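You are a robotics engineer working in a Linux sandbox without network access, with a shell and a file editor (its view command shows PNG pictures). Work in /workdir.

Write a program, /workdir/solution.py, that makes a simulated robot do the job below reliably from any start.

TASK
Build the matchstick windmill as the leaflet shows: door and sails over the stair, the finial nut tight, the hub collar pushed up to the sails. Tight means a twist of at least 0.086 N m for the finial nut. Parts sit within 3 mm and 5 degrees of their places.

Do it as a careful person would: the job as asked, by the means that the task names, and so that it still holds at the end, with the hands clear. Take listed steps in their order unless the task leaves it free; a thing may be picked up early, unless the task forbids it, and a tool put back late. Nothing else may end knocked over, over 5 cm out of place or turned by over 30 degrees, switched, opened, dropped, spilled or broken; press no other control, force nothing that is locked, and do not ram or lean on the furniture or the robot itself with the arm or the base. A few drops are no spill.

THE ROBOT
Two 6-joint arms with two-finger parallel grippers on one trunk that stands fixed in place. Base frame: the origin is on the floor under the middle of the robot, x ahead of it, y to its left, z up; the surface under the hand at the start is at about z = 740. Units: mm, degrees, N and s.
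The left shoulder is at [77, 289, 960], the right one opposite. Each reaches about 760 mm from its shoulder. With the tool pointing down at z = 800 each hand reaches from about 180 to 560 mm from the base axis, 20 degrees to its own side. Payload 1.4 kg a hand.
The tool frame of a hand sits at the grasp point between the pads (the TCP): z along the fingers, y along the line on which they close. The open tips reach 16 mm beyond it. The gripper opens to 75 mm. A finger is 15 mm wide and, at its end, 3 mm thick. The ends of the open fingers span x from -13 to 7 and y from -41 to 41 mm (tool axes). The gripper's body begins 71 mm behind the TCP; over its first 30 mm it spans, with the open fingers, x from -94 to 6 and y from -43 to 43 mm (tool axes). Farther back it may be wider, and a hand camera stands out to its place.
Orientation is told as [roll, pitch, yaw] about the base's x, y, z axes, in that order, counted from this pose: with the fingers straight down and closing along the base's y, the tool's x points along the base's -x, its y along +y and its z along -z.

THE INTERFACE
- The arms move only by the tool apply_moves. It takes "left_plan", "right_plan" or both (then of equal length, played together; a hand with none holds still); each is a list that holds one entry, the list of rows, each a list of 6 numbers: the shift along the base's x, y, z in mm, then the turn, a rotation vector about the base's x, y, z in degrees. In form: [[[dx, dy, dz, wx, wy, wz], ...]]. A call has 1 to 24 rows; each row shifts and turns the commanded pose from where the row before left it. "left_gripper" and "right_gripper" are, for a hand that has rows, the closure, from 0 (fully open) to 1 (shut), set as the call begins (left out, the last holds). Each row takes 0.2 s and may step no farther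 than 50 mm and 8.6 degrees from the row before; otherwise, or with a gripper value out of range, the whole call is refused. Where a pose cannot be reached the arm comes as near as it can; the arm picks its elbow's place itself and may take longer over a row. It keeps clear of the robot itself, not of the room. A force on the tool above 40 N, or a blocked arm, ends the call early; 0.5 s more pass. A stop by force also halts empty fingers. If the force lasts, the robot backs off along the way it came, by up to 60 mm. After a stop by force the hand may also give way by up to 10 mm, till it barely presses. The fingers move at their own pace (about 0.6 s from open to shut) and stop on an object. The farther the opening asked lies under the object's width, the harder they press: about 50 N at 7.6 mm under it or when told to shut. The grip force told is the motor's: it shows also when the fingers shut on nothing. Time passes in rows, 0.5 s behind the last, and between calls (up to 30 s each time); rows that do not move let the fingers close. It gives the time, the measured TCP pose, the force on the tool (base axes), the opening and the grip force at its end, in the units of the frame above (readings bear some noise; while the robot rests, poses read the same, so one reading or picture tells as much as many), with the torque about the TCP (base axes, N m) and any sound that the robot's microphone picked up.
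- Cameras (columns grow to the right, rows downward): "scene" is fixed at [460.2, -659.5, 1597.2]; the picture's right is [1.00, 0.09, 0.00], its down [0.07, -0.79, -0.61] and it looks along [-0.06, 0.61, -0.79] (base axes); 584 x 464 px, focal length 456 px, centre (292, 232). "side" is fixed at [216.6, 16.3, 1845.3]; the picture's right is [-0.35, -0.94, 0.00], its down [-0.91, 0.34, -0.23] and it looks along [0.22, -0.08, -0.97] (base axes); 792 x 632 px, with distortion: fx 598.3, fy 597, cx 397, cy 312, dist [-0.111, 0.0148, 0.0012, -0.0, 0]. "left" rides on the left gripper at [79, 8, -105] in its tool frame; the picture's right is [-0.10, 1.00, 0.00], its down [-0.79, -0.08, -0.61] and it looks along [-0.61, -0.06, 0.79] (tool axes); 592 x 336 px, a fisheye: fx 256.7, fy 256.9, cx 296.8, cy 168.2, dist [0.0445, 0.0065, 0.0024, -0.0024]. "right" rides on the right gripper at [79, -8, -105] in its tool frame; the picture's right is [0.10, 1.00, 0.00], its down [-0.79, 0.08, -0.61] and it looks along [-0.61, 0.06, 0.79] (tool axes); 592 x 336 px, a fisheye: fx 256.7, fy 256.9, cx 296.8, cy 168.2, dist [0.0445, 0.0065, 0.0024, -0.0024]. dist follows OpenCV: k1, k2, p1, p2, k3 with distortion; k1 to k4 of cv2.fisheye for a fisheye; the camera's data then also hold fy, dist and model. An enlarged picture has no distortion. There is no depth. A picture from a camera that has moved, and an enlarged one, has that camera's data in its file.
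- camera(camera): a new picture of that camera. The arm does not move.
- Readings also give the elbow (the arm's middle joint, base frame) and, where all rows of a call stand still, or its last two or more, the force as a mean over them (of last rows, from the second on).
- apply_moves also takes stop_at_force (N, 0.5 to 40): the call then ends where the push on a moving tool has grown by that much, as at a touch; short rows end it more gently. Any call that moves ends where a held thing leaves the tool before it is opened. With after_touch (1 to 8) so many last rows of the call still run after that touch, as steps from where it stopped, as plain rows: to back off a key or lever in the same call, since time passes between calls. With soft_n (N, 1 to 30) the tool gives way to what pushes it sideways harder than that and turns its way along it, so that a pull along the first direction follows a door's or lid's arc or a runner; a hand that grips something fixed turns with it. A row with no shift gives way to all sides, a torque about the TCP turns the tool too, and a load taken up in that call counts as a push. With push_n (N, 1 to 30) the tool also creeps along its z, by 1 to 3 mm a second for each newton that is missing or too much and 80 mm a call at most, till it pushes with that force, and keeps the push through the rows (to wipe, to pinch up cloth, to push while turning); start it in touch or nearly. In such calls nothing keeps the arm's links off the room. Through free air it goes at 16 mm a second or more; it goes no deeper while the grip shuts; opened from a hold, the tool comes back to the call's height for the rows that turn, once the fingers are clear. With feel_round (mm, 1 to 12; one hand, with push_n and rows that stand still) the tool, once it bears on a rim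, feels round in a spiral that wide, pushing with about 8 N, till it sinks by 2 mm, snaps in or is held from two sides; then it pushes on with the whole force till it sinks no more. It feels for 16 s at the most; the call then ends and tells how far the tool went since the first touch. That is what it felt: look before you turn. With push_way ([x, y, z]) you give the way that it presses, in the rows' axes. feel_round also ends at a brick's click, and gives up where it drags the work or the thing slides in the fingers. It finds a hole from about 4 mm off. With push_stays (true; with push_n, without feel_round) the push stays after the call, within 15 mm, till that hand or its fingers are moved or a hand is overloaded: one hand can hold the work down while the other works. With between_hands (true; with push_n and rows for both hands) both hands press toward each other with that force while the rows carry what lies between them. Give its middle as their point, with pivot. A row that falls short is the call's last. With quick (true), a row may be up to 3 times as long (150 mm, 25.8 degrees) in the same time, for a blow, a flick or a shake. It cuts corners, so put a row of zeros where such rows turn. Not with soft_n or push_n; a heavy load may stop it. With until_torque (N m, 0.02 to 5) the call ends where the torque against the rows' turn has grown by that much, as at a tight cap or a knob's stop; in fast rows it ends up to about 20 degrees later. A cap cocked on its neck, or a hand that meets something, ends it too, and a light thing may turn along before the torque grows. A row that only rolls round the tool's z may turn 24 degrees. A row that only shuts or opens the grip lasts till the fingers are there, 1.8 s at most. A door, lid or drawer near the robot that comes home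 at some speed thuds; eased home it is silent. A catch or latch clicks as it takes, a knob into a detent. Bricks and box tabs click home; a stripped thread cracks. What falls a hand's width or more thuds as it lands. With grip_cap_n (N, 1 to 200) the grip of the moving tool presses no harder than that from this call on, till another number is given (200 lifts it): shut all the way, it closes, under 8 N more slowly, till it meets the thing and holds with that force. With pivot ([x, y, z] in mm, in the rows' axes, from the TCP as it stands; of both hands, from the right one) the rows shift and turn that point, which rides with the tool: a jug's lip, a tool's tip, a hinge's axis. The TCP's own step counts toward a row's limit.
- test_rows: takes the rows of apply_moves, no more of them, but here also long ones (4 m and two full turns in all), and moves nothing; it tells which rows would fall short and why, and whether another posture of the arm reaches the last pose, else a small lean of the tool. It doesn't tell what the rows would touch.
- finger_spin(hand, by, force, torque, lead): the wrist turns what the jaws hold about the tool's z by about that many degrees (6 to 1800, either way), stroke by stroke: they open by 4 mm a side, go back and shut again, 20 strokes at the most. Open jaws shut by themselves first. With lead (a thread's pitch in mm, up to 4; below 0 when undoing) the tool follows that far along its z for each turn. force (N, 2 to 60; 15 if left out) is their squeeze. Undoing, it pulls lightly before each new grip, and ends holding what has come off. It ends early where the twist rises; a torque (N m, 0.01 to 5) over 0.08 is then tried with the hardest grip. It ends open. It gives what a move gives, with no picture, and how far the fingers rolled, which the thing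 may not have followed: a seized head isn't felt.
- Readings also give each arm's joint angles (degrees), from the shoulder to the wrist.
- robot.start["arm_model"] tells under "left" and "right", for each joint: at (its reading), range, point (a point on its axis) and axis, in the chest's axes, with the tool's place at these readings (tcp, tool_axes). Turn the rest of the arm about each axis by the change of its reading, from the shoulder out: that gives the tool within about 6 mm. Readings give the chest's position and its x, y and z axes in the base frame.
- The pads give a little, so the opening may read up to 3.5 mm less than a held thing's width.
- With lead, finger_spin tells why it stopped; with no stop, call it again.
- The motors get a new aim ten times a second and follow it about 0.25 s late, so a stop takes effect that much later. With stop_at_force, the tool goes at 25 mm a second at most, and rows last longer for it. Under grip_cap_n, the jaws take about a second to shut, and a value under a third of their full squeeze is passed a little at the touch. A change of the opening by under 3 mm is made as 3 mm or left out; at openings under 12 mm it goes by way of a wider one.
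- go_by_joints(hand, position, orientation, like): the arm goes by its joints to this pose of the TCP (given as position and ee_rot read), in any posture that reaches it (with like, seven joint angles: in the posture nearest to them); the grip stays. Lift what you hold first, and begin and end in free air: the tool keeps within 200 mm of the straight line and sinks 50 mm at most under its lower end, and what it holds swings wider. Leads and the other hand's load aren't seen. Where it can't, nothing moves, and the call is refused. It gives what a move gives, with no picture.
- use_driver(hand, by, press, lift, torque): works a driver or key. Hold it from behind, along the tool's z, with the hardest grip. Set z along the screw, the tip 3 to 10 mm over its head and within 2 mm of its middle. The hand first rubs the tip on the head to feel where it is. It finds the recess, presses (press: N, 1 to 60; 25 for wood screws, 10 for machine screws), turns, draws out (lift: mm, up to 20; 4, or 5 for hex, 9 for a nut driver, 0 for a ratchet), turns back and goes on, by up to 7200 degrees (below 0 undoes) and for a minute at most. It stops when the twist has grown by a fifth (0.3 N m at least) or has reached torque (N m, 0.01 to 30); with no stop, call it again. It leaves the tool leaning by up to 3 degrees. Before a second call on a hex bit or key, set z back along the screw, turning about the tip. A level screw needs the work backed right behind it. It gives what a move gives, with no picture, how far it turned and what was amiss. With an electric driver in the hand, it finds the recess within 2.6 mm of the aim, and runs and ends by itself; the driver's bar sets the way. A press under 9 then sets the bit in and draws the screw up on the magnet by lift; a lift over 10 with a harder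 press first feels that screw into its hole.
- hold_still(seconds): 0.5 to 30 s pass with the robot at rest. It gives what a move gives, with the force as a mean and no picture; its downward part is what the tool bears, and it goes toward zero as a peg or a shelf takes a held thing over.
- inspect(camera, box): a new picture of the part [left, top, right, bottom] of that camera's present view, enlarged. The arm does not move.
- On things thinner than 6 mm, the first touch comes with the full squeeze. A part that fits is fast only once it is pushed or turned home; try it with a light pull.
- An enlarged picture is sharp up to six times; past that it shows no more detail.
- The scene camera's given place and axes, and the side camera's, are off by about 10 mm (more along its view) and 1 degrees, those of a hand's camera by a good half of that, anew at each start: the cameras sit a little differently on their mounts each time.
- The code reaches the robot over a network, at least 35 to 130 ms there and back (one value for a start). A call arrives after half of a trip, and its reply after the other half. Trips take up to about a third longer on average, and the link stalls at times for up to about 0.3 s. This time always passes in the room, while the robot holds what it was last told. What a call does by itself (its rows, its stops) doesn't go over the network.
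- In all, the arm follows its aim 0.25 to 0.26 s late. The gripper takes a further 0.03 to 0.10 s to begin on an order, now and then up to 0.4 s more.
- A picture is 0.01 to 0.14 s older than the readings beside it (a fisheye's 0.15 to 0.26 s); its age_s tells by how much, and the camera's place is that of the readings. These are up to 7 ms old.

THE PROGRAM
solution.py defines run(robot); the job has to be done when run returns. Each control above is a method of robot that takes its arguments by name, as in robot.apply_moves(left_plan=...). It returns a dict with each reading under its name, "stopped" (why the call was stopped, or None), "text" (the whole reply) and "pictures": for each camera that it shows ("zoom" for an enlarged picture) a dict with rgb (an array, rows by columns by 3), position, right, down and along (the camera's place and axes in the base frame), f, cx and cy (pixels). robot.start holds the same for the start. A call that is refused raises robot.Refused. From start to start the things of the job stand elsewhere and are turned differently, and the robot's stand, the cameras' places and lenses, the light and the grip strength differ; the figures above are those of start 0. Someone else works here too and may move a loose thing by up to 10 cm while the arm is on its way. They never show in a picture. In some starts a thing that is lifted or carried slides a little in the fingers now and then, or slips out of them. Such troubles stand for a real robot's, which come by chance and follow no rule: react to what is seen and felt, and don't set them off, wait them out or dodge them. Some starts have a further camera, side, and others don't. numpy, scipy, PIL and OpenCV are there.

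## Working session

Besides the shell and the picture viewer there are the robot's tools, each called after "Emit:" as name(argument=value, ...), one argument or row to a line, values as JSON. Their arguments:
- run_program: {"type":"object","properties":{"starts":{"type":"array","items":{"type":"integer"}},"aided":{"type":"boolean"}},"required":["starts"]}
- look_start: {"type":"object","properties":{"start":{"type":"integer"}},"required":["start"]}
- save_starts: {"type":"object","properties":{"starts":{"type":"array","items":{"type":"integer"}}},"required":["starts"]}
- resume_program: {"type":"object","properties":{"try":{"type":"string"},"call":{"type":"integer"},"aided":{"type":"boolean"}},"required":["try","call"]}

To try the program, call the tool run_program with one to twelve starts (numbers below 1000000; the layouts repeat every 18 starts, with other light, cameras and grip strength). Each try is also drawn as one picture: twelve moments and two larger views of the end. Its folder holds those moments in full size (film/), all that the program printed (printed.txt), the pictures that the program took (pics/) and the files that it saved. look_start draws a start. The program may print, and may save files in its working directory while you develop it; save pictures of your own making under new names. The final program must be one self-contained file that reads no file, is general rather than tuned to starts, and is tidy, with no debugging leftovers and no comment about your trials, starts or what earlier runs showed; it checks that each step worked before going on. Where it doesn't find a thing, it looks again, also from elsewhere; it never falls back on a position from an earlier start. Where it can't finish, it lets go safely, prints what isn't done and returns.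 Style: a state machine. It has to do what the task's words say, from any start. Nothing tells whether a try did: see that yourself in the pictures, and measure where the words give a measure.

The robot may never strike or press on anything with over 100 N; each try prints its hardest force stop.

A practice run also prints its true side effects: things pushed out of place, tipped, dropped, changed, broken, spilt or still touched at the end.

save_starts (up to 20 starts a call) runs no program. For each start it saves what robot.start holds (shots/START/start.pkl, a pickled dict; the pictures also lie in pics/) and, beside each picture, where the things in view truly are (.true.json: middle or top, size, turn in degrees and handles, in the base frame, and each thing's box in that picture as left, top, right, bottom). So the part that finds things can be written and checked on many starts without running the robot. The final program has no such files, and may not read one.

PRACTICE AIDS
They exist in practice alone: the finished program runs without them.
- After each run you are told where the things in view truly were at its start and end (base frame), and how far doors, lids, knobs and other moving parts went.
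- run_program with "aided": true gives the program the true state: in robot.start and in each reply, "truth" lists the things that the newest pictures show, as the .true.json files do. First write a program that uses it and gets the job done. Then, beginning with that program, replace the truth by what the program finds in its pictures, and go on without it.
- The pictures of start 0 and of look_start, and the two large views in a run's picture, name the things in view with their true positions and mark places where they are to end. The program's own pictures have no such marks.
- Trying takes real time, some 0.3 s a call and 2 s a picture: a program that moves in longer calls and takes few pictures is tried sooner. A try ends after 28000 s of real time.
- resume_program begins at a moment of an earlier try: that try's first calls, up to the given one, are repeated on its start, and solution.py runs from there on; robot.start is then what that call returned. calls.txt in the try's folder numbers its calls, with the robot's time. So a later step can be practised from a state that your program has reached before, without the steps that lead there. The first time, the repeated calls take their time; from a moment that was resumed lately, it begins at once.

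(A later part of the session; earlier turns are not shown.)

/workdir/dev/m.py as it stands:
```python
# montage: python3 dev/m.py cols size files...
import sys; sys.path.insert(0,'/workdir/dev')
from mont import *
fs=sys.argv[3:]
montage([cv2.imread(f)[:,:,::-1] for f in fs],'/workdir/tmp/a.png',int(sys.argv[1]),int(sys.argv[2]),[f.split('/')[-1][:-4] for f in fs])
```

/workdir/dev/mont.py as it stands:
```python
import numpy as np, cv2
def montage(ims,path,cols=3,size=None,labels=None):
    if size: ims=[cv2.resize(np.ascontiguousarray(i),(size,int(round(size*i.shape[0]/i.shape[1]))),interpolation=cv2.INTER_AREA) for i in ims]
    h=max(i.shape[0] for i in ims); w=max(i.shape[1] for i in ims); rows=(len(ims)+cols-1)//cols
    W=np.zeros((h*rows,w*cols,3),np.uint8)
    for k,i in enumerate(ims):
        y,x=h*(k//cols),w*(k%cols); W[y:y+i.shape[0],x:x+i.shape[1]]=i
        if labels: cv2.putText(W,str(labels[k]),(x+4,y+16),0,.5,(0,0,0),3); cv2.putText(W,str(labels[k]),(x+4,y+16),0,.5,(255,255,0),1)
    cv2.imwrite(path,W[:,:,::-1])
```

```bash
cd /workdir; cat src/l_work.py src/i_parts.py
```

```text
from k_find import *

# ----------------------------------------------------------------------------
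# Handling: taking a part, setting it down, and joining it to the mill
# ----------------------------------------------------------------------------

GRIP_FORCE = 25.0
SEATED = 0.9            # how far a part may fall short of its seat
# How far, between two looks, the ground may move, the tower's top, a part on it (upright or level) and a held part.
GROUND_PLAY, TOWER_PLAY = spread([0.5, 0.5, 0.1], [0.1, 0.1, 0.5]), spread([1, 1, 0.4], [1, 1, 2])
SEAT_PLAY = {False: spread(0.3, [0.7, 0.7, 1.5]), True: spread([1.5, 0.6, 0.6], 1.5)}
GRIP_PLAY = spread([1, 0.25, 1], [0.7, 2, 0.7])


class Fitter:
    """Takes parts and puts them together."""

    def __init__(self, scene, finder):
        self.scene, self.finder = scene, finder

    def reach_in(self, hand, tool):
        """Goes from the stand-off to a grasp: first into line, then along the fingers."""
        near = tool @ shift(0, 0, -20)
        nearer = tool @ shift(0, 0, -4)
        hand.follow(hand.joints_along(np.vstack([straight(hand.tool, near, 6), straight(near, nearer, 4),
                                                 straight(nearer, tool, 1.1)])))

    def close_on(self, hand, part, width, force=GRIP_FORCE):
        hand.squeeze(force)
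        note('closed', hand.opening, width)  #dev
        if not max(width - 4.5, 0.8) < hand.opening < width + 2.5:
            raise Trouble(f"the fingers have not closed on the {part.name} as they should")

    def grip(self, part, move, tool):
        """Goes in from the stand-off and closes the fingers on a part."""
        hand = move.hand
        self.reach_in(hand, tool)
        missed = gap(np.eye(4), inv(hand.tool) @ tool)
        note('missed', missed)  #dev
        if norm(missed[:3]) > 7:
            hand.back_off(BACK_OFF - norm(missed[:3]))
            raise Trouble(f"something keeps the fingers from the {part.name}")
        self.close_on(hand, part, move.grasp.width)
        hand.load = Load(part, move.grasp, small_motion(missed * [1, 0, 1, 0, 1, 0]) @ inv(move.grasp.tool))
        part.holder, part.sighting, part.in_holder, part.handled = None, None, False, True

    def take(self, part, move):
        """Grips a part and lifts it."""
        scene, hand = self.scene, move.hand
        skew = inv(part.pose) @ move.source
        scene.park(scene.other(hand))
        scene.travel(hand, move.source @ move.grasp.tool @ shift(0, 0, -BACK_OFF), move.pick_opening)
        self.finder.confirm(hand, part)
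        self.grip(part, move, part.pose @ skew @ move.grasp.tool)
        hand.glide(part.lift(part.pose) @ hand.tool)
        part.pose = hand.tool @ hand.load.pose
        self.check_load(hand)

    def come_to_seat(self, part, move):
        """Stands off a part that is on its way to its seat, with the other camera watching."""
        scene, hand = self.scene, move.hand
        scene.park(scene.other(hand))
        scene.travel(hand, part.pose @ move.grasp.tool @ shift(0, 0, -BACK_OFF), move.pick_opening)
        points = apply(np.array([part.goal(), part.pose]), part.skin.samples[:10]).reshape(-1, 3)
        scene.watch(scene.other(hand), points, [part, part.parent], [part.goal() @ move.grasp.tool])
        if self.check_seat(part, hand) is None:
            raise Missing(part)

    def check_load(self, hand):
        part = hand.load.part
        centre = apply(hand.tool @ hand.load.pose, part.shape.centre)
        self.finder.sight_load(hand, [self.scene.look(hand, centre, part.shape.radius + 25)])

    def let_go(self, hand, opening):
        hand.grip(opening)
        hand.load = None
        hand.back_off(BACK_OFF)

    def set_down(self, move):
        """Leaves the held part on the mat."""
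        hand, part = move.hand, move.hand.load.part
        self.scene.travel(hand, shift(LIFT * Z) @ move.target @ inv(hand.load.pose))
        self.check_load(hand)
        hand.glide(shift(8 * Z) @ move.target @ inv(hand.load.pose))
        hand.glide(shift(-1.5 * Z) @ move.target @ inv(hand.load.pose), 3)
        part.pose = self.finder.settle(part, (hand.tool @ hand.load.pose)[None])[0][0]
        self.let_go(hand, move.leave_opening)
        self.finder.confirm(hand, part)

    def get_clear(self, hand):
        """Takes a hand away from what it touches; it keeps a part unless that is caught on its seat."""
        hand.reset()
        if hand.load and hand.opening < max(hand.load.grasp.width - 6, 0.8):
            hand.load.part.pose = hand.tool @ hand.load.pose
            hand.load.part.forget()
            hand.load = None
        if hand.load and not hand.load.part.is_caught():
            part, at = hand.load.part, hand.tool @ hand.load.pose
            if part.is_at_seat(at) or apply(at, part.shape.corners)[:, 2].min() < MAT_HEIGHT + 20:
                hand.glide(part.lift(at) @ hand.tool, 3)
            return
        if hand.reply[f"{hand.name}_grasp_force"] > 3:
            hand.grip(hand.opening + 12)
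        hand.load = None
        if self.scene.room(hand, hand.tool[None])[0] < 12:
            hand.back_off(30)

    # Joining

    def views_of_joint(self, hand, part, at=None, strained=False):
        at = hand.tool @ hand.load.pose if at is None else at
        middle = (apply(at, part.shape.centre) + apply(part.goal(), part.mouth)) / 2
        radius = max(part.shape.radius + 25, 55)
        return [self.scene.look(hand, middle, radius, strained), self.scene.look(self.scene.other(hand), middle, radius)]

    def disturbances(self, part, pushed):
        """The ways in which the tower may have given way, likeliest first, each with a handicap."""
        scene, height = self.scene, part.parent.centre[2]
        yield np.eye(4), 0
        for share in (0.5, 1) if part.level and pushed > 2 else ():
            yield scene.lean(share * pushed * part.way, height), 0.01
        for angle in (-6, 6, -12, 12, -18) if part.parent is not scene.ground else ():
            yield scene.twist(angle * DEG), 0.1

    def guess_joint(self, part, at, motion, view, reach, hand):
        """Guesses, by body, at a part, its parent, what else is on that, and the hand that holds it."""
        parent = part.parent
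        play = (GROUND_PLAY if parent is self.scene.ground else TOWER_PLAY) * (reach / 2.5) ** 2
        guesses = {parent: Guess(parent.shape, motion @ parent.pose, play)}
        for other in self.scene.built_on(parent):
            guesses[other] = Guess(other.shape, motion @ other.pose, SEAT_PLAY[other.level], guesses[parent])
        if hand:
            guesses[hand] = Guess(hand.gripper().shape, view.tool, spread(0.25, 0.1), view)
            guesses[part] = Guess(part.shape, at, oriented(GRIP_PLAY, view.tool), guesses[hand])
        else:
            guesses[part] = Guess(part.shape, motion @ at, spread(1.5, 3), guesses[parent])
        return guesses

    def share_of_mill(self, part, fits):
        """How well a part's parent, and what is on that, are seen."""
        own = [fits[body] for body in [part.parent, *self.scene.built_on(part.parent)]]
        return np.average([fit.share for fit in own], weights=[fit.expected + 1e-6 for fit in own])

    def fit_joint(self, part, at, views, reach, hand=None, pushed=0.0):
        """Fits a part together with the mill, however that has given way, and moves the views to match."""
        scene, tries = self.scene, []
        for motion, handicap in self.disturbances(part, pushed):
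            if tries and max(tries)[0] > (0.55 if handicap > 0.05 else 0.8):
                break
            own = [copy.copy(view) for view in views]
            guesses = self.guess_joint(part, at, motion, own[0], reach, hand)
            below = [Body(body.shape, motion @ body.pose) if body in scene.parts and body.built else body
                     for body in scene.standing(guesses)]
            fits = dict(zip(guesses, fit_together(list(guesses.values()), own, below, reach)))
            tries.append((self.share_of_mill(part, fits) - handicap, len(tries), fits, own))
        *_, fits, own = max(tries)
        views[:] = own
        note('joint', part, at, fits, views)  #dev
        return fits

    def take_over(self, part, fits, strained=False):
        """Notes the fitted poses. Under strain the mill gives way a little, so the parent's pose at rest is kept."""
        if not strained:
            self.scene.move(part.parent, fits[part.parent].pose)
        back = part.parent.pose @ inv(fits[part.parent].pose)
        for other in self.scene.built_on(part.parent):
            if fits[other].share > 0.4:
                self.scene.move(other, back @ fits[other].pose)
        self.scene.move(part, back @ fits[part].pose)

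    def fit_held(self, hand, views, reaches, pushed):
        """Fits a held part at its joint, searching farther if need be; gives the fits and the views that go with them."""
        part, tries = hand.load.part, []
        for reach in reaches:
            own = list(views)
            fits = self.fit_joint(part, own[0].tool @ hand.load.centred(), own, reach, hand, pushed)
            shares = fits[part].share, self.share_of_mill(part, fits), fits[hand].share
            tries.append((sum(shares), reach, fits, own))
            if min(shares[:2]) > 0.53:
                break
        return max(tries)[2:]

    def measure(self, hand, strained=False, thorough=False):
        """Finds the held part and the mill from both cameras; tells by how much the mill has given way."""
        part, views = hand.load.part, self.views_of_joint(hand, hand.load.part, strained=strained)
        pushed = part.miss(part.pose)[0] - part.miss(views[0].tool @ hand.load.pose)[0] if strained else 0
        fits, views = self.fit_held(hand, views, (4 if strained or thorough else 2.5, 8), pushed)
        if thorough or fits[part].share < (0.3 if strained and part.level else 0.5):
            self.finder.sight_load(hand, [copy.copy(view) for view in views], thorough)
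            fits, views = self.fit_held(hand, views, (2.5,), pushed)
        if fits[part].share < (0.3 if strained else 0.42) or self.share_of_mill(part, fits) < 0.42:
            raise Unseen(f"the {part.name} and its seat are not seen well")
        if fits[part].share > 0.5 or not strained:
            hand.load.pose = inv(views[0].tool) @ fits[part].pose
        if not strained:
            self.scene.adopt([hand, self.scene.other(hand)], views)
        given = norm(gap(part.parent.pose, fits[part.parent].pose)[:3])
        self.take_over(part, fits, strained)
        note('measured', part, strained)  #dev
        return given

    def hold_at(self, hand, short):
        """The tool's pose that holds the part so far short of its seat."""
        return hand.load.part.goal(short) @ inv(hand.load.pose)

    def present(self, move):
        """Brings the held part before its seat and the other camera to watch, and checks how it is held."""
        scene, hand, part = self.scene, move.hand, move.hand.load.part
        meant = hand.load.pose = hand.load.pose @ inv(move.target) @ part.goal()
        scene.travel(hand, self.hold_at(hand, part.depth + HOVER))
        points = apply(np.array([part.goal(0), part.goal(part.depth + 4)]), part.skin.samples[:10])
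        ends = [self.hold_at(hand, 0)] + [about(part.goal()[:3, 3], turn(Z, share * part.twist)) @ self.hold_at(hand, 0)
                                          for share in (0.5, 1) if part.twist]
        scene.watch(scene.other(hand), points.reshape(-1, 3), [part.parent], ends + [ends[-1] @ shift(0, 0, -BACK_OFF)])
        self.measure(hand, thorough=True)
        return meant

    def enter(self, hand, scatter):
        """Aims the held part's mouth, give or take a scatter, at the tight place; tells whether it has found it."""
        part = hand.load.part
        for hover in (4.5, 7, 9):
            hand.glide(part.skew() @ self.hold_at(hand, part.depth + hover), 3)
            if part.entered(hand.tool @ hand.load.pose) < part.gate - part.depth - 2:
                break
        self.measure(hand)
        gate = part.skew() @ part.goal(part.gate - (0.7 if part.level else 0.3))
        way = (part.skew() @ part.parent.pose)[:3, :3] @ part.way
        aside = np.cross(way, self.finder.random.normal(size=3)) * scatter
        hand.peck(apply(hand.load.pose, part.mouth), apply(gate, part.mouth) + aside, way, 4.5)
        note('peck', part.entered(hand.tool @ hand.load.pose), hand.force)  #dev
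        if not part.level and 0 < part.entered(hand.tool @ hand.load.pose) < 3.5:
            hand.glide(self.hold_at(hand, part.gate - 6), 2)
        if part.entered(hand.tool @ hand.load.pose) < (-1 if part.level else 1):
            return False
        self.measure(hand, strained=True)
        note('entered', part.entered(part.pose), part.astray(part.pose))  #dev
        return part.entered(part.pose) > 1.5 or part.level and part.astray(part.pose) < 1.25

    def steering(self, part, rise):
        """The motion that lifts the front of the head by some degrees and turns it toward its place."""
        head, engaged = part.parent, part.entered(part.pose) > 3
        yaw = np.clip(gap(head.pose, head.place())[5], -3 * DEG, 3 * DEG) * engaged
        return self.scene.twist(yaw) @ about(apply(head.pose, 25 * X), turn(Y, rise * DEG))

    def press_down(self, hand):
        """Lowers the held part until it is at its seat or goes no farther; tells whether it would stay on."""
        part, stalls = hand.load.part, 0
        short = part.miss(part.pose)[0]
        while short > SEATED + 0.6 * stalls and stalls < 3:
            hand.glide(self.hold_at(hand, -1.5 - 1.5 * stalls), 3)
            self.measure(hand, strained=True)
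            before, short = short, part.miss(part.pose)[0]
            note('push', short, hand.force)  #dev
            stalls += before - short < 2
        return part.is_caught()

    def slide_on(self, hand):
        """Slides the held part along, step by step, as far as it goes easily; tells whether it would stay on."""
        part, stalls, given = hand.load.part, 0, 0
        short = part.miss(part.pose)[0]
        while short > SEATED + 0.6 * stalls and stalls < (2 if part.is_caught() else 4):
            entered = part.entered(part.pose)
            if stalls and entered < 0.3:
                return False
            steering = self.steering(part, part.rise + (0, -1.2, 1, 0)[stalls])
            if given > 3.5:
                hand.glide(steering @ self.hold_at(hand, short - 1), 2)
            aim = self.hold_at(hand, max(short - np.clip(entered + 4, 5.5, 9), -0.5 - stalls))
            hand.glide(steering @ (part.skew() if entered < 3 else np.eye(4)) @ aim, 3)
            try:
                given = self.measure(hand, strained=True)
            except Unseen:
                part.pose = hand.tool @ hand.load.pose
                return entered > 2 and part.is_caught()
            before, short = short, part.miss(part.pose)[0]
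            note('push', short, given, hand.force)  #dev
< truncated lines 277-354 >
...          margins=(4, 2.5), cost=0, the_way=((0, 0), (0, 0)), spares=(16, 10, 6)):
        self.width, self.spans, self.best = width, np.array([xs, zs], float), np.array(best, float)
        self.room, self.turns, self.margins, self.cost = np.array([x_room, z_room]), turns, margins, cost
        self.the_way, self.spares = the_way, spares

    def placements(self):
        """For each way the fingers can point, the best tool poses and their costs."""
        def lattice(spans, step):
            return np.stack(np.meshgrid(*(np.arange(low + step / 2, high, step) for low, high in spans)),
                            -1).reshape(-1, 2)

        def under_finger(points):
            across, along = np.moveaxis(points, -1, 0)
            return (along < 0) & (along > -26) & (across < 6) & (across > 0.8 * along - 6.9)

        near = np.clip(self.spans, self.best[:, None] - 16, self.best[:, None] + 16)
        face, tips = lattice(near, 1.5), lattice(self.best[:, None] + [-12, 12], 1)
        obstacle = lattice(self.the_way, 0.5)
        for sign, angle in itertools.product((1, -1), range(0, 360, 10)):
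            rot = aligning(Y, sign * Y) @ turn(Y, angle * DEG)
            axes = rot[::2, ::2]
            covered, blocked = (under_finger((points - tips[:, None]) @ axes) for points in (face, obstacle))
            count = covered.sum(1) + 1e-6
            cost = 9 * np.exp(-count * 1.5 ** 2 / 60) + norm(covered @ face / count[:, None] - self.best) / 2.5
            corners = tips[:, None] + np.outer([-6.9, 6], axes[:, 0])
            inside = np.c_[corners.min(1) - self.room[:, 0], self.room[:, 1] - corners.max(1)]
            inside = inside[:, np.r_[-axes[:, 1], axes[:, 1]] > -0.1].min(1) - 100 * blocked.any(1)
            for k in {np.where(inside >= margin, cost, np.inf).argmin() for margin in self.margins}:
                if inside[k] >= min(self.margins) and count[k] * 1.5 ** 2 > 26:
                    tip = np.array([tips[k, 0], 0, tips[k, 1]])
                    yield pose(rot, tip - rot @ (0, 0, FINGER[0][0])), self.cost + cost[k]


class Grasp:
    """The tool's pose in a part's frame, the width it closes on, and how much less it is liked."""

    def __init__(self, tool, width, cost, openings):
        self.tool, self.width, self.cost, self.openings = tool, width, cost, openings


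class Part(Body):
    """A part of the kit. It goes along way, over the last depth mm, to its seat on its parent.

    Its mouth has to pass a tight place on its guide gate mm before the seat, and is then turned on
    by twist. From catch mm beyond the gate it stays on by itself. Once let go, it may fall short of
    its seat by leeway mm, which is more where a later step takes it home. A level part slides best
    if it lifts the front of its parent by rise degrees.
    """

    def __init__(self, name, solids, symmetries, grips, parent, seat, depth, way=-Z):
        super().__init__(Shape(solids), None)
        self.name, self.symmetries, self.grips = name, symmetries, grips
        self.parent, self.seat, self.depth, self.way = parent, seat, depth, way
        self.mouth, self.gate, self.twist = way * (self.shape.corners @ way).max(), depth, 0.0
        self.level = abs(way[2]) < 0.5
        self.guide, self.catch, self.leeway, self.rise = parent, 4.5 if self.level else 2, 1.8, 0.0
        self.holder, self.least_tilt = None, 15 * DEG
        self.sighting, self.last_place, self.shunned = None, None, []
        self.in_holder = self.handled = self.built = False
        self.skin = Skin(self.shape)
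        shares = np.bincount(self.skin.sample_materials, minlength=STEEL)[:STEEL]
        self.colour = np.argmax(shares * np.where(np.arange(STEEL) == WOOD, 0.25, 1))
        self.showiness = self.skin.areas.mean() * np.mean(self.skin.materials < STEEL) * (2 + (self.colour != WOOD))
        self.rests = self.find_rests()
        self.ups = np.array([(rest @ s)[2, :3] for rest, _ in self.rests for s in symmetries])
        self.lookalikes = self.find_lookalikes()
        self.grasps = self.find_grasps()

    def find_rests(self):
        """The unlike ways to lie on a plane at height 0, each with the tilt that it can stand."""
        hulls = [ConvexHull(corners) for corners, material in self.shape.solids if material != DARK]
        mass = np.average([h.points.mean(0) for h in hulls], 0, [h.volume for h in hulls])
        corners, rests = np.vstack([h.points for h in hulls]), []
        for *down, offset in np.unique(ConvexHull(corners).equations.round(4), axis=0):
            rest = pose(aligning(down, -Z), (0, 0, -offset))
            rest[:2, 3] = -apply(rest, self.shape.centre)[:2]
            points, middle = apply(rest, corners), apply(rest, mass)
            foot = ConvexHull(points[points[:, 2] < 0.3, :2], qhull_options="QJ").equations
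            tilt = np.arctan2(-(foot[:, :2] @ middle[:2] + foot[:, 2]).max(), middle[2])
            alike = any((s[:3, :3] @ down) @ other[2, :3] < -0.98 for s in self.symmetries for other, _ in rests)
            if tilt > 5 * DEG and not alike:
                rests.append((rest, tilt))
        return sorted(rests, key=lambda r: -r[0][2, 2] - r[1] / 10)

    def find_lookalikes(self):
        """The turns that are no symmetries and yet leave the part looking much the same."""
        corners = max(self.shape.solids, key=lambda solid: ConvexHull(solid[0]).volume)[0]
        middles = [(corners.min(0) + corners.max(0)) / 2, self.shape.centre]
        found = [np.eye(4)]
        for axis, eighths in itertools.product((Z, X, Y), range(1, 8)):
            turns = [about(middle, turn(axis, eighths * 45 * DEG)) for middle in middles]
            offs = [np.abs(self.shape.distance(apply(turned, self.skin.samples))).mean() for turned in turns]
            turned = turns[np.argmin(offs)]
            if min(offs) < 0.085 * self.shape.radius and all(self.apart(turned, other)[1] > 20 for other in found):
                found.append(turned)
        return found[1:]

    def apart(self, a, b):
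        """By how many mm and degrees two poses differ, symmetries aside."""
        cosine = (np.einsum("sij,ij->s", np.array(self.symmetries)[:, :3, :3], a[:3, :3].T @ b[:3, :3]).max() - 1) / 2
        return norm(apply(a, self.shape.centre) - apply(b, self.shape.centre)), np.arccos(np.clip(cosine, -1, 1)) / DEG

    def turned(self, poses, vectors):
        """A stack of poses, each turned about the part's middle by a rotation vector."""
        centres = apply(poses, self.shape.centre[None])[:, 0]
        rots = Rotation.from_rotvec(vectors).as_matrix() @ poses[:, :3, :3]
        return pose(rots, centres - rots @ self.shape.centre)

    def find_grasps(self):
        """All ways to put the pads on the gripping places without the hand meeting the part."""
        grasps, itself = [], [Body(self.shape, np.eye(4))]
        for grip in self.grips:
            tools, costs = (np.array(a) for a in zip(*grip.placements()))

            def fits(opening, backs, room):
                balls, ways = gripper_balls(opening), [grip.turns[0] @ tools @ shift(0, 0, -back) for back in backs]
                return np.min([clearance(apply(way, balls[:, :3]), balls[:, 3], itself, 3) for way in ways], 0) > room

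            openings = [min(grip.width + spare, FULL_OPENING) for spare in grip.spares]
            opened = np.transpose([fits(opening, (0, 8, 16, 28), 0.25) for opening in openings])
            for k in np.flatnonzero(fits(grip.width + 2.5, (0,), 0.1) & opened.any(1)):
                wide = list(itertools.compress(openings, opened[k]))
                grasps += [Grasp(turned @ tools[k], grip.width, costs[k], wide) for turned in grip.turns]
        return grasps

    def pushes(self):
        """Ways to put the finger tips before a level part: shut at the shaft's end, or else astride the shaft."""
        opening = 0.0 if self.guide is self.parent else 15.5
        face, tip = shift((self.shape.low[0] - PUSH_GAP) * X), shift(-FINGER[0][1], 0, -FINGER[0][0])
        return [Grasp(face @ rolled @ pose(tool_axes(0, lean * DEG)) @ tip, opening, 0, [opening])
                for rolled in turns_about(X, 16) for lean in (48, 58, 68)]

    def forget(self):
        if self.pose is not None:
            self.last_place = self.centre
        self.pose, self.sighting, self.in_holder, self.built = None, None, False, False

    def goal(self, short=0.0):
        """The pose that falls short of the seat by so much."""
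        return self.parent.pose @ shift(-short * self.way) @ self.seat

    def place(self):
        """The pose in a mill that is built without any play."""
        return (self.parent.place() if isinstance(self.parent, Part) else self.parent.pose) @ self.seat

    def miss(self, at):
        """How far a pose falls short of the seat, and how far its mouth lies beside the way there."""
        off = (apply(at, self.mouth) - apply(self.goal(), self.mouth)) @ self.parent.pose[:3, :3]
        return -off @ self.way, norm(np.cross(off, self.way))

    def skew(self):
        """The motion by which the guide is off its seat on the parent."""
        return np.eye(4) if self.guide is self.parent else self.guide.pose @ inv(self.guide.goal())

    def entered(self, at):
        """How far the mouth has got beyond the gate."""
        return self.gate - self.miss(inv(self.skew()) @ at)[0]

    def astray(self, at):
        """How far the mouth lies beside the guide's opening."""
        return self.miss(inv(self.skew()) @ at)[1]

    def is_caught(self):
        return self.pose is not None and self.is_at_seat(self.pose) and self.entered(self.pose) > self.catch

    def is_seated(self):
        return self.is_caught() and self.miss(self.pose)[0] < self.leeway

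    def is_at_seat(self, at):
        """Whether a pose lies on the last stretch of the way to the seat."""
        short, aside = self.miss(at) if self.guide.built else (np.inf, np.inf)
        return -6 < short < self.depth + 6 and aside < 8

    def lift(self, at):
        """The motion that takes the part from a pose into free air: off its seat, or else straight up."""
        if self.is_at_seat(at):
            return self.goal(self.depth + HOVER) @ inv(self.goal(self.miss(at)[0]))
        return shift(LIFT * Z)


def make_parts(ground):
    """The parts in the leaflet's order."""
    once, square, eighths = turns_about(Z, 1), turns_about(Z, 4), turns_about(Z, 8)[:4]

    def by_peg(z, cost):
        return Grip(16, (-8, 8), (z, z + 10), (0, z + 5), z_room=(z, 200), turns=square[:2], cost=cost)

    def by_wall(width):
        half = 0.207 * width
        return Grip(width - 2, (-half, half), (0, 30), (0, 18), (-half - 4, half + 4), (0, 200), eighths, (8,))

    def tier(name, width, band, parent, height):
        return Part(name, tier_solids(width, band), square, [by_wall(width), by_peg(30, 3)],
                    parent, shift(0, 0, height), 11)

    def sail(name, colour, seat, depth):
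        blades = [end @ pose(turn(Z, 90 * DEG)) for end in turns_about(X, 2)]
        grips = [Grip(5, (21.3, 65.9), (-11.8, 11.8), (y, 0), (18, 200), (-11.8, 11.8), blades, (4,), cost)
                 for y, cost in ((35, 0), (52, 1))]
        grips.append(Grip(23.5, (-3.5, 3.5), (-11.7, 11.7), (0, 0), (-3.5, 3.5), turns=[pose(turn(X, 90 * DEG))],
                          margins=(1.5, -0.6), cost=3))
        grips.append(Grip(23.5, (-3.5, 3.5), (2, 11.7), (0, 7), (-3.5, 3.5), turns=turns_about(X, 2),
                          margins=(-0.6,), cost=8, the_way=((-3, 3), (-2.75, 2.75)), spares=(6,)))
        part = Part(name, sail_solids(colour), [a @ b for a in turns_about(X, 2) for b in turns_about(Z, 2)],
                    grips, head, shaft.seat @ seat, depth, X)
        part.lookalikes += [shift(0, -10.6, 0), shift(0, 10.6, 0)]
        return part

    stair = Part("stair", stair_solids(), once, [Grip(24, (-4, 16), (0, 13), (7, 7), z_room=(0, 200), margins=(4, 2))],
                 ground, shift(-38, 0, 12), 7)
    door = Part("door tier", door_tier_solids(), once, [by_wall(60), by_peg(30, 3)], ground, shift(TOWER_ON_GROUND), 11)
    wide = tier("wide tier", 55, RED, door, 30)
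    by_boss = Grip(49, (-10, 10), (5, 18), (0, 12), z_room=(5, 200), turns=eighths)
    gallery = Part("gallery", gallery_solids(), square, [by_boss, by_peg(18, 2)], wide, shift(0, 0, 30), 11)
    medium = tier("medium tier", 49, BLUE, gallery, 18)
    narrow = tier("narrow tier", 44, GREEN, medium, 30)
    by_sides = Grip(40, (-30, 45), (0, 26), (2, 15), z_room=(0, 200), margins=(6,))
    by_top = Grip(15, (-7.5, 7.5), (26, 34), (0, 30), z_room=(26, 200), turns=square[1:2], margins=(1.5,), cost=5)
    by_height = Grip(26, (12, 45), (-20, 20), (22, 0), z_room=(-20, 20), turns=[pose(turn(X, 90 * DEG), (0, 0, 13))],
                     margins=(6,), cost=2, the_way=((-10, 10), (-10, 10)))
    head = Part("head", head_solids(), once, [by_sides, by_top, by_height], narrow, shift(0, 0, 30), 11)
    roof = Part("roof", roof_solids(), square,
                [Grip(44, (-22, 22), (0, 9), (0, 5), z_room=(0, 200), turns=square[:2], margins=(0.4,))],
                head, shift(0, 0, 26), 31.5)
    by_rim = Grip(17.8, (-3.5, 3.5), (0, 12), (0, 6), (-8.9, 8.9), (-1, 200), turns_about(Z, 24)[:12], (3,))
    nut = Part("finial nut", nut_solids(), turns_about(Z, 24), [by_rim], head, shift(0, 0, 48), 9.5)
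    by_faces = [Grip(5, (-7.5, 26.5), (18, 46), best, z_room=(13, 200), margins=(6,), cost=cost)
                for best, cost in (((4, 31), 0), ((13, 37), 2))]
    by_edges = Grip(34, (-2.5, 2.5), (27, 39), (0, 33), (-2.5, 2.5), turns=[pose(turn(Z, 90 * DEG), (9.5, 0, 0))],
                    margins=(-0.3,), cost=6)
    vane = Part("tail vane", vane_solids(), once, by_faces + [by_edges], head, shift(33.5, 0, 13), 13)
    by_block = Grip(16, (-16, 0), (-8, 8), (-8, 0), (-200, 0), (-8, 8), turns_about(X, 4)[:2])
    shaft = Part("wind shaft", shaft_solids(), turns_about(X, 4), [by_block], head, shift(-30, 0, 15.4), 19, X)
    red = sail("red sail", RED, shift(-19.5, 0, 0), 29.5)
    blue = sail("blue sail", BLUE, pose(turn(X, 90 * DEG), (-26.5, 0, 0)), 22.5)
    by_flats = Grip(22, (-6, 6), (-4.6, 4.6), (0, 0), (-6, 6), (-11, 11), turns_about(X, 8)[:4], (3, 2))
    collar = Part("hub collar", collar_solids(), [a @ b for a in turns_about(X, 4) for b in turns_about(Z, 2)],
                  [by_flats], head, shaft.seat @ shift(-36, 0, 0), 15.5, X)
    nut.least_tilt = vane.least_tilt = 7 * DEG
    roof.gate, vane.catch, shaft.catch, shaft.rise, collar.catch = 22.5, 5, 7.5, 1.5, 6
    nut.twist, nut.catch, nut.leeway = -70 * DEG, 1.5, 8
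    shaft.leeway, red.leeway, blue.leeway, collar.leeway = 2.5, 2.5, 2.5, 1.3
    red.guide = blue.guide = collar.guide = shaft
    vane.holder, blue.holder = shift(60, -365, 0), pose(turn(X, 90 * DEG), (-100, -275, 66))
    return [stair, door, wide, gallery, medium, narrow, head, roof, nut, vane, shaft, red, blue, collar]
```

```bash
cd /workdir; export OMP_NUM_THREADS=1 OPENBLAS_NUM_THREADS=1; O=runs/043_start45/o; python3 dev/m.py 4 400 $O/0792_conf* $O/0796_load* $O/0798_load* $O/0803_conf* $O/0814_seen* $O/0820_conf* $O/0825_load* $O/0829_load* $O/0837_joint* $O/0854_load* $O/0861_joint1*; grep -n "" runs/043_start45/log.txt | tail -90 | cut -c1-200
```

```text
98:766  push 8.9 0.7 [-4.  -0.6 -1.4]
99:769  joint own [0.6 0.8 0.5|0.0 -0.1 -0.0] 0.57 par [-1.4 -0.5 0.7|0.2 0.3 -1.2] 0.87 hand [-1.1 0.5 0.7|0.0 -0.0 0.0] 0.53 0.9 0.7 0.7 0.6 0.6
100:769   rel* [22.3 0.3 0.4|-0.0 -0.8 3.2]
101:769  push 0.4 1.7 [-4.3 -1.2 -1. ]
102:769 == let_go blue sail 300s
103:773  joint own [0.2 2.5 -2.3|-0.4 -1.4 -0.1] 0.47 par [-1.3 -0.7 0.5|0.3 -0.3 -1.4] 0.87 0.9 0.8 0.7 0.7 0.7
104:773  joint own [0.2 0.0 -0.1|-0.0 -0.0 0.1] 0.69 par [0.0 -0.1 0.0|-0.1 0.2 0.0] 0.91 0.9 0.8 0.7 0.7 0.7
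105:773  seat 1.2 aside 1.7 abs [0.1 3.4 -2.8|0.1 -2.5 0.7]
106:773 == accept blue sail 324s
107:773 == locate hub collar 324s
108:773 == make_room hub collar 324s
109:773 == plan hub collar 324s
110:773  plan RLL cost 43.4 w 22 open 38 38 lean 10 q [ 35.  37. 105.  36.  79. -79.]
111:773 == take hub collar 329s
112:778  confirm [0.0 0.5 -0.0|-0.0 0.0 -0.1] s0.00 c-2.3 cam 0.70/45
113:778 !! the hub collar is not where it was confirm<take<take<run
114:778 == recover hub collar 340s
115:780 == locate hub collar 341s
116:782  seen hub collar [ -64.3 -315.9   11. ] up [0.0, 1.0, -0.0] s0.76 c1.1 lead 0.9 n1
117:786  seen hub collar [ -64.4 -316.    11. ] up [-0.0, 1.0, 0.0] s0.86 c1.2 lead 4.9 n2
118:786 == make_room hub collar 350s
119:786 == plan hub collar 350s
120:786  plan RLL cost 44.9 w 22 open 38 38 lean 10 q [ 45.  41. 100.  40.  98. -69.]
121:786 == take hub collar 356s
122:792  confirm [0.2 0.2 -0.0|-0.0 -0.1 1.1] s0.91 c1.5 cam 0.76/44
123:793  missed [0.8 -0.3 2.6|0.2 0.7 -0.1]
124:794  closed 21.0 22
125:796  load [0.2 0.0 -0.2|0.0 -0.4 -0.1] s0.94 c1.3 n1 cam 0.74/55
126:796 == plan hub collar 375s
127:796  plan RL cost 29.0 w 22 open None 28 lean 46 q [ 23.  43. 117. -14.  55.  64.]
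128:796 == set_down hub collar 379s
129:798  load [0.2 0.1 -0.2|-0.1 -0.1 -0.1] s0.84 c0.7 n1 cam 0.88/262
130:803  confirm [-1.0 -0.2 -0.0|0.0 -0.0 -0.5] s0.33 c0.2 cam 0.82/141
131:803  seen hub collar [ -60.3 -128.2   11. ] up [0.0, 1.0, 0.0] s0.89 c1.0 lead 0.0 n1
132:803 !! the hub collar lies otherwise than was thought confirm<set_down<set_down<run
133:803 == recover hub collar 393s
134:805 == locate hub collar 394s
135:809  seen hub collar [ -60.2 -128.2   10.9] up [-0.0, 0.71, -0.71] s0.84 c1.0 lead 0.9 n2
136:814  seen hub collar [ -60.3 -128.2   10.9] up [0.0, 0.71, 0.71] s0.87 c1.1 lead 2.9 n3
137:814 == make_room hub collar 410s
138:814 == plan hub collar 410s
139:814  plan L cost 9.1 w 22 open 38 38 lean 63 q [ 13.   1. 145. -28.  74.  39.]
140:814 == take hub collar 410s
141:820  confirm [2.2 -1.8 0.1|-0.0 -0.0 -0.4] s0.95 c1.0 cam 0.41/12
142:821  missed [3.3 1.6 0.3|-0.2 0.2 0.0]
143:822  closed 21.1 22
144:825  load [-2.0 1.2 -1.1|0.9 1.5 -0.1] s0.80 c-1.1 n5 cam 0.91/29
145:825 !! the hub collar is not seen in the hand sight_load<check_load<take<take<run
146:825 == recover hub collar 424s
147:829  load [-2.0 1.2 -1.1|1.1 1.6 -0.1] s0.80 c-1.1 n5 cam 0.93/27
148:829 !! the hub collar is not seen in the hand sight_load<check_load<set_down<recover<run
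149:829 == recover hub collar 429s
150:831 == plan hub collar 431s
151:831  plan L cost 12.0 w 22 open None 38 lean 64 q [ 46.  23. 108.  22. 150.   1.]
152:831 == present hub collar 431s
153:837  joint own [-0.5 1.0 -0.2|-0.0 -0.2 -0.2] 0.11 par [-0.7 0.2 0.1|-0.2 0.1 -0.3] 0.80 hand [-0.3 0.4 0.2|-0.0 0.0 0.1] 0.58 0.8 1.0 0.0 1.0 0.6 0.7
154:837  joint own [-0.5 1.0 -0.2|-0.0 -0.2 -0.2] 0.11 par [-0.7 0.2 0.1|-0.2 0.1 -0.3] 0.82 hand [-0.3 0.5 0.2|-0.0 0.0 0.1] 0.58 0.8 1.0 0.0 1.0 0.6 0.7
155:837  load [-4.0 1.1 -0.5|0.4 0.5 1.4] s0.60 c0.8 n5 cam 0.00/0 0.89/228
156:837  joint own [-0.1 0.4 0.0|0.0 -0.1 0.0] 0.57 par [-0.6 0.4 0.0|-0.2 0.1 -0.3] 0.83 hand [-0.4 0.5 0.2|-0.0 0.0 0.1] 0.56 0.8 1.0 0.0 1.0 0.6 0.7
157:837   rel [-15.0 -4.2 0.1|0.1 2.7 1.6]
158:837 == plan hub collar 445s
159:837  plan LL cost 22.7 w 22 open None 38 lean 51 q [ 51.  39. 115. -11. 128.  33.]
160:837 == set_down hub collar 448s
161:840  load [0.6 -0.0 -0.1|-0.2 2.3 0.2] s0.77 c-0.6 n5 cam 0.79/22
162:845  confirm [0.7 -0.2 -0.0|-0.0 -0.0 -0.9] s0.94 c0.4 cam 0.67/6
163:845 == locate hub collar 465s
164:845 == make_room hub collar 465s
165:845 == plan hub collar 465s
166:845  plan L cost 8.7 w 22 open 38 38 lean 63 q [ 13.   1. 145. -27.  73.  38.]
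167:845 == take hub collar 465s
168:850  confirm [0.5 -0.2 -0.0|-0.0 -0.0 0.2] s0.93 c0.4 cam 0.64/18
169:851  missed [0.9 0.4 -0.0|0.0 0.0 0.1]
170:852  closed 21.1 22
171:854  load [-1.5 -0.0 -1.0|-0.1 1.9 -0.1] s0.75 c-1.4 n5 cam 0.70/14
172:854 !! the hub collar is not seen in the hand sight_load<check_load<take<take<run
173:854 == recover hub collar 476s
174:856 == plan hub collar 477s
175:856  plan L cost 11.0 w 22 open None 38 lean 63 q [ 13.   1. 145. -27.  73.  38.]
176:856 == present hub collar 477s
177:861  joint own [-0.0 -0.2 -0.6|-0.1 0.2 -0.0] 0.29 par [0.1 -0.3 0.2|0.0 -0.1 -0.4] 0.96 hand [0.4 0.2 -0.1|-0.1 0.1 0.1] 0.57 0.9 0.0 0.0 0.9 0.8 0.6
178:861  joint own [-0.1 -0.3 -0.5|-0.0 0.2 -0.0] 0.29 par [0.1 -0.4 0.3|0.0 -0.2 -0.5] 0.96 hand [0.4 0.2 -0.0|-0.1 0.1 0.1] 0.56 0.9 0.0 0.0 0.9 0.8 0.6
179:861  load [-3.2 -0.2 -0.1|-0.1 0.6 -1.4] s0.65 c1.2 n1 cam 0.00/0 0.87/351
180:861  joint own [-0.1 0.0 -0.2|-0.1 -0.1 -0.1] 0.58 par [0.2 -0.0 0.1|0.0 -0.0 -0.3] 0.96 hand [0.5 0.5 -0.2|-0.1 0.2 0.1] 0.58 0.9 0.0 0.0 0.9 0.8 0.6
181:861   rel [-15.5 -1.3 -2.3|-0.2 3.4 0.3]
182:861 == plan hub collar 493s
183:861  plan L cost 14.0 w 22 open None 38 lean 64 q [ 46.  22. 112.  16. 150.  -2.]
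184:861 == present hub collar 493s
185:862   <apply_moves> left hand out of reach, approached as far as the arm can: row 21 (row 21: the arm would meet the other arm; short by 7.0 mm and 4.0 degrees)
186:863 !! the left arm fell short run<follow<travel<present<present
187:863 == recover hub collar 501s
```

View /workdir/tmp/a.png

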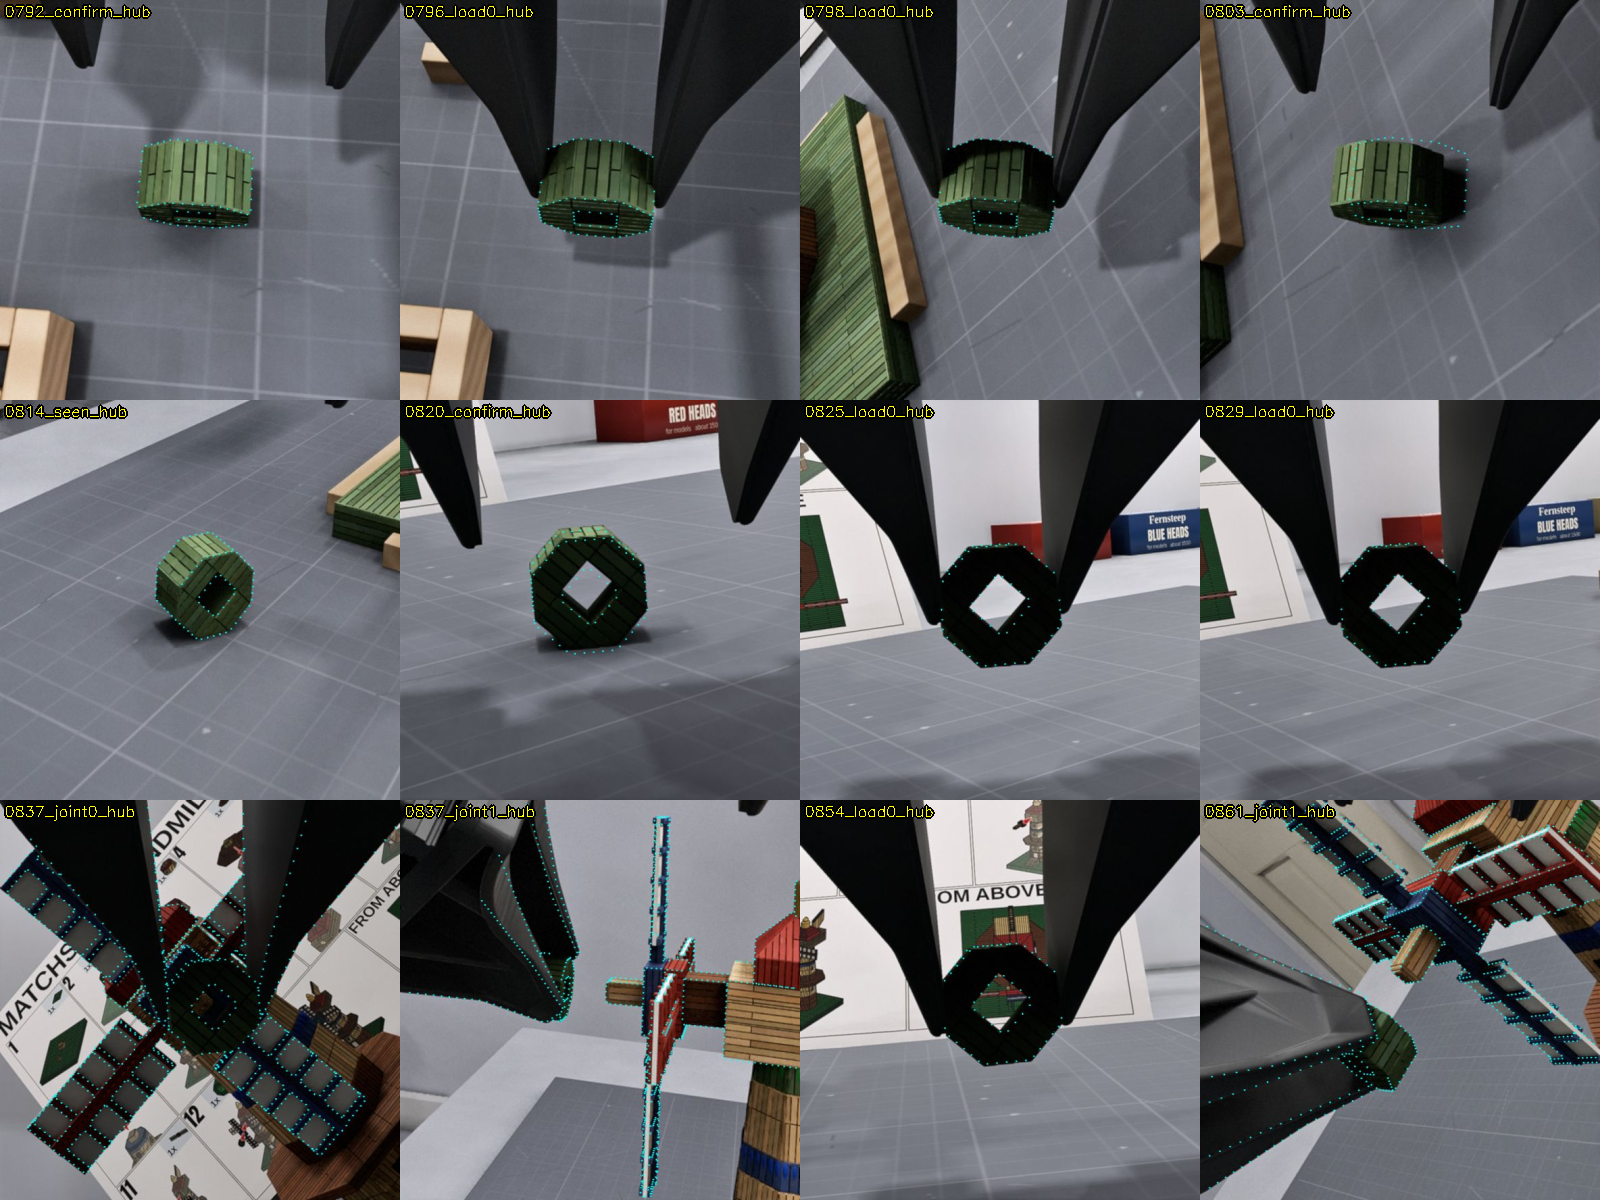

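```bash
cd /workdir; sed -n 272,330p src/l_work.py; sed -n 1,30p src/i_parts.py
```

```text
            except Unseen:
                part.pose = hand.tool @ hand.load.pose
                return entered > 2 and part.is_caught()
            before, short = short, part.miss(part.pose)[0]
            note('push', short, given, hand.force)  #dev
            stalls += before - short < 1.5
        if given > 3.5 and part.is_caught():
            hand.glide(self.steering(part, part.rise) @ self.hold_at(hand, short - 1.5), 2)
            with contextlib.suppress(Unseen):
                self.measure(hand, strained=True)
        return part.is_caught()

    def nudge(self, part, move):
        """Pushes a level part home with the finger tips. As it is not held, it finds its own way."""
        hand, tool = move.hand, move.grasp.tool
        self.reach_in(hand, part.pose @ tool)
        for beyond in (2, 2.5, 3, 4, 4):
            touch = part.pose @ shift(PUSH_GAP * part.way) @ tool
            way = gap(touch, self.steering(part, part.rise) @ part.goal(-PUSH_GAP - beyond) @ tool)
            hand.glide(touch, 2)
            hand.glide(moved(touch, way * min(1, 10 / norm(way[:3]))), 2)
            hand.glide(shift(-(PUSH_GAP + 3) * part.way) @ hand.tool, 1.5)
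            part.pose = part.goal(max(part.miss(part.pose)[0] - 10, 0))
            short = self.check_seat(part, hand)
            if short is None or short < SEATED:
                break
            hand.glide(part.pose @ tool, 3)
        hand.back_off(BACK_OFF)

    def check_seat(self, part, hand):
        """Finds from both cameras how far a part that is not held falls short of its seat; None if it is not there."""
        expected = np.clip(0 if part.pose is None else part.miss(part.pose)[0], 0, part.depth)
        views, part.built = self.views_of_joint(hand, part, part.goal(expected)), False
        fits = self.fit_joint(part, part.goal(expected), views, 3)
        if self.share_of_mill(part, fits) > 0.42 and fits[part].share < 0.7:
            self.take_over(part, fits)
            tries = [fit_shape(part.shape, part.goal(short), spread(1.5, 3), views, self.scene.standing([part]), 3)
                     for short in np.arange(0, part.depth + 2, 4)]
            best = max(tries, key=lambda fit: fit.share)
            if best.share > fits[part].share + 0.05:
                fits = self.fit_joint(part, best.pose, views, 2)
        if min(fits[part].share, self.share_of_mill(part, fits)) < 0.42 or fits[part].count < 15:
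            part.forget()
            return None
        self.scene.adopt([hand, self.scene.other(hand)], views)
        self.take_over(part, fits)
        note('seat', part, *part.miss(part.pose))  #dev
        return part.miss(part.pose)[0]

    def face_seat(self, part):
        """Puts both cameras where they see a part's seat from different sides."""
        scene, points = self.scene, apply(part.goal(), part.skin.samples[:16])
        first, second = self.finder.random.permutation(scene.hands)
        scene.park(second)
        scene.face(first, points, [part], (230, 290, 360), self.finder.random.uniform(30, 70) * DEG)
        scene.watch(second, points, [part])
from h_scene import *

# ----------------------------------------------------------------------------
# The parts: how each can rest, how it can be held, and where it goes
# ----------------------------------------------------------------------------


def turns_about(axis, count):
    return list(pose(turn(axis, np.arange(count) * 2 * np.pi / count)))


ANYWHERE = (-200, 200)
LIFT = 34.0             # how far a part is lifted straight up
HOVER = 12.0            # how far a part waits before it meets its parent
PUSH_GAP = 4.0          # how far the finger tips wait before a part that they are going to push


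class Grip:
    """Two faces that lie across y, and the turns that give the part's like pairs of faces.

    The pads should cover the faces, which span xs and zs, about the point best. The finger tips
    keep a margin inside x_room and z_room, on the sides that they point toward, and the fingers
    keep off the spans in the_way. They may open wider than the faces by any of spares.
    """

    def __init__(self, width, xs, zs, best, x_room=ANYWHERE, z_room=ANYWHERE, turns=(np.eye(4),),
                 margins=(4, 2.5), cost=0, the_way=((0, 0), (0, 0)), spares=(16, 10, 6)):
        self.width, self.spans, self.best = width, np.array([xs, zs], float), np.array(best, float)
        self.room, self.turns, self.margins, self.cost = np.array([x_room, z_room]), turns, margins, cost
        self.the_way, self.spares = the_way, spares
```

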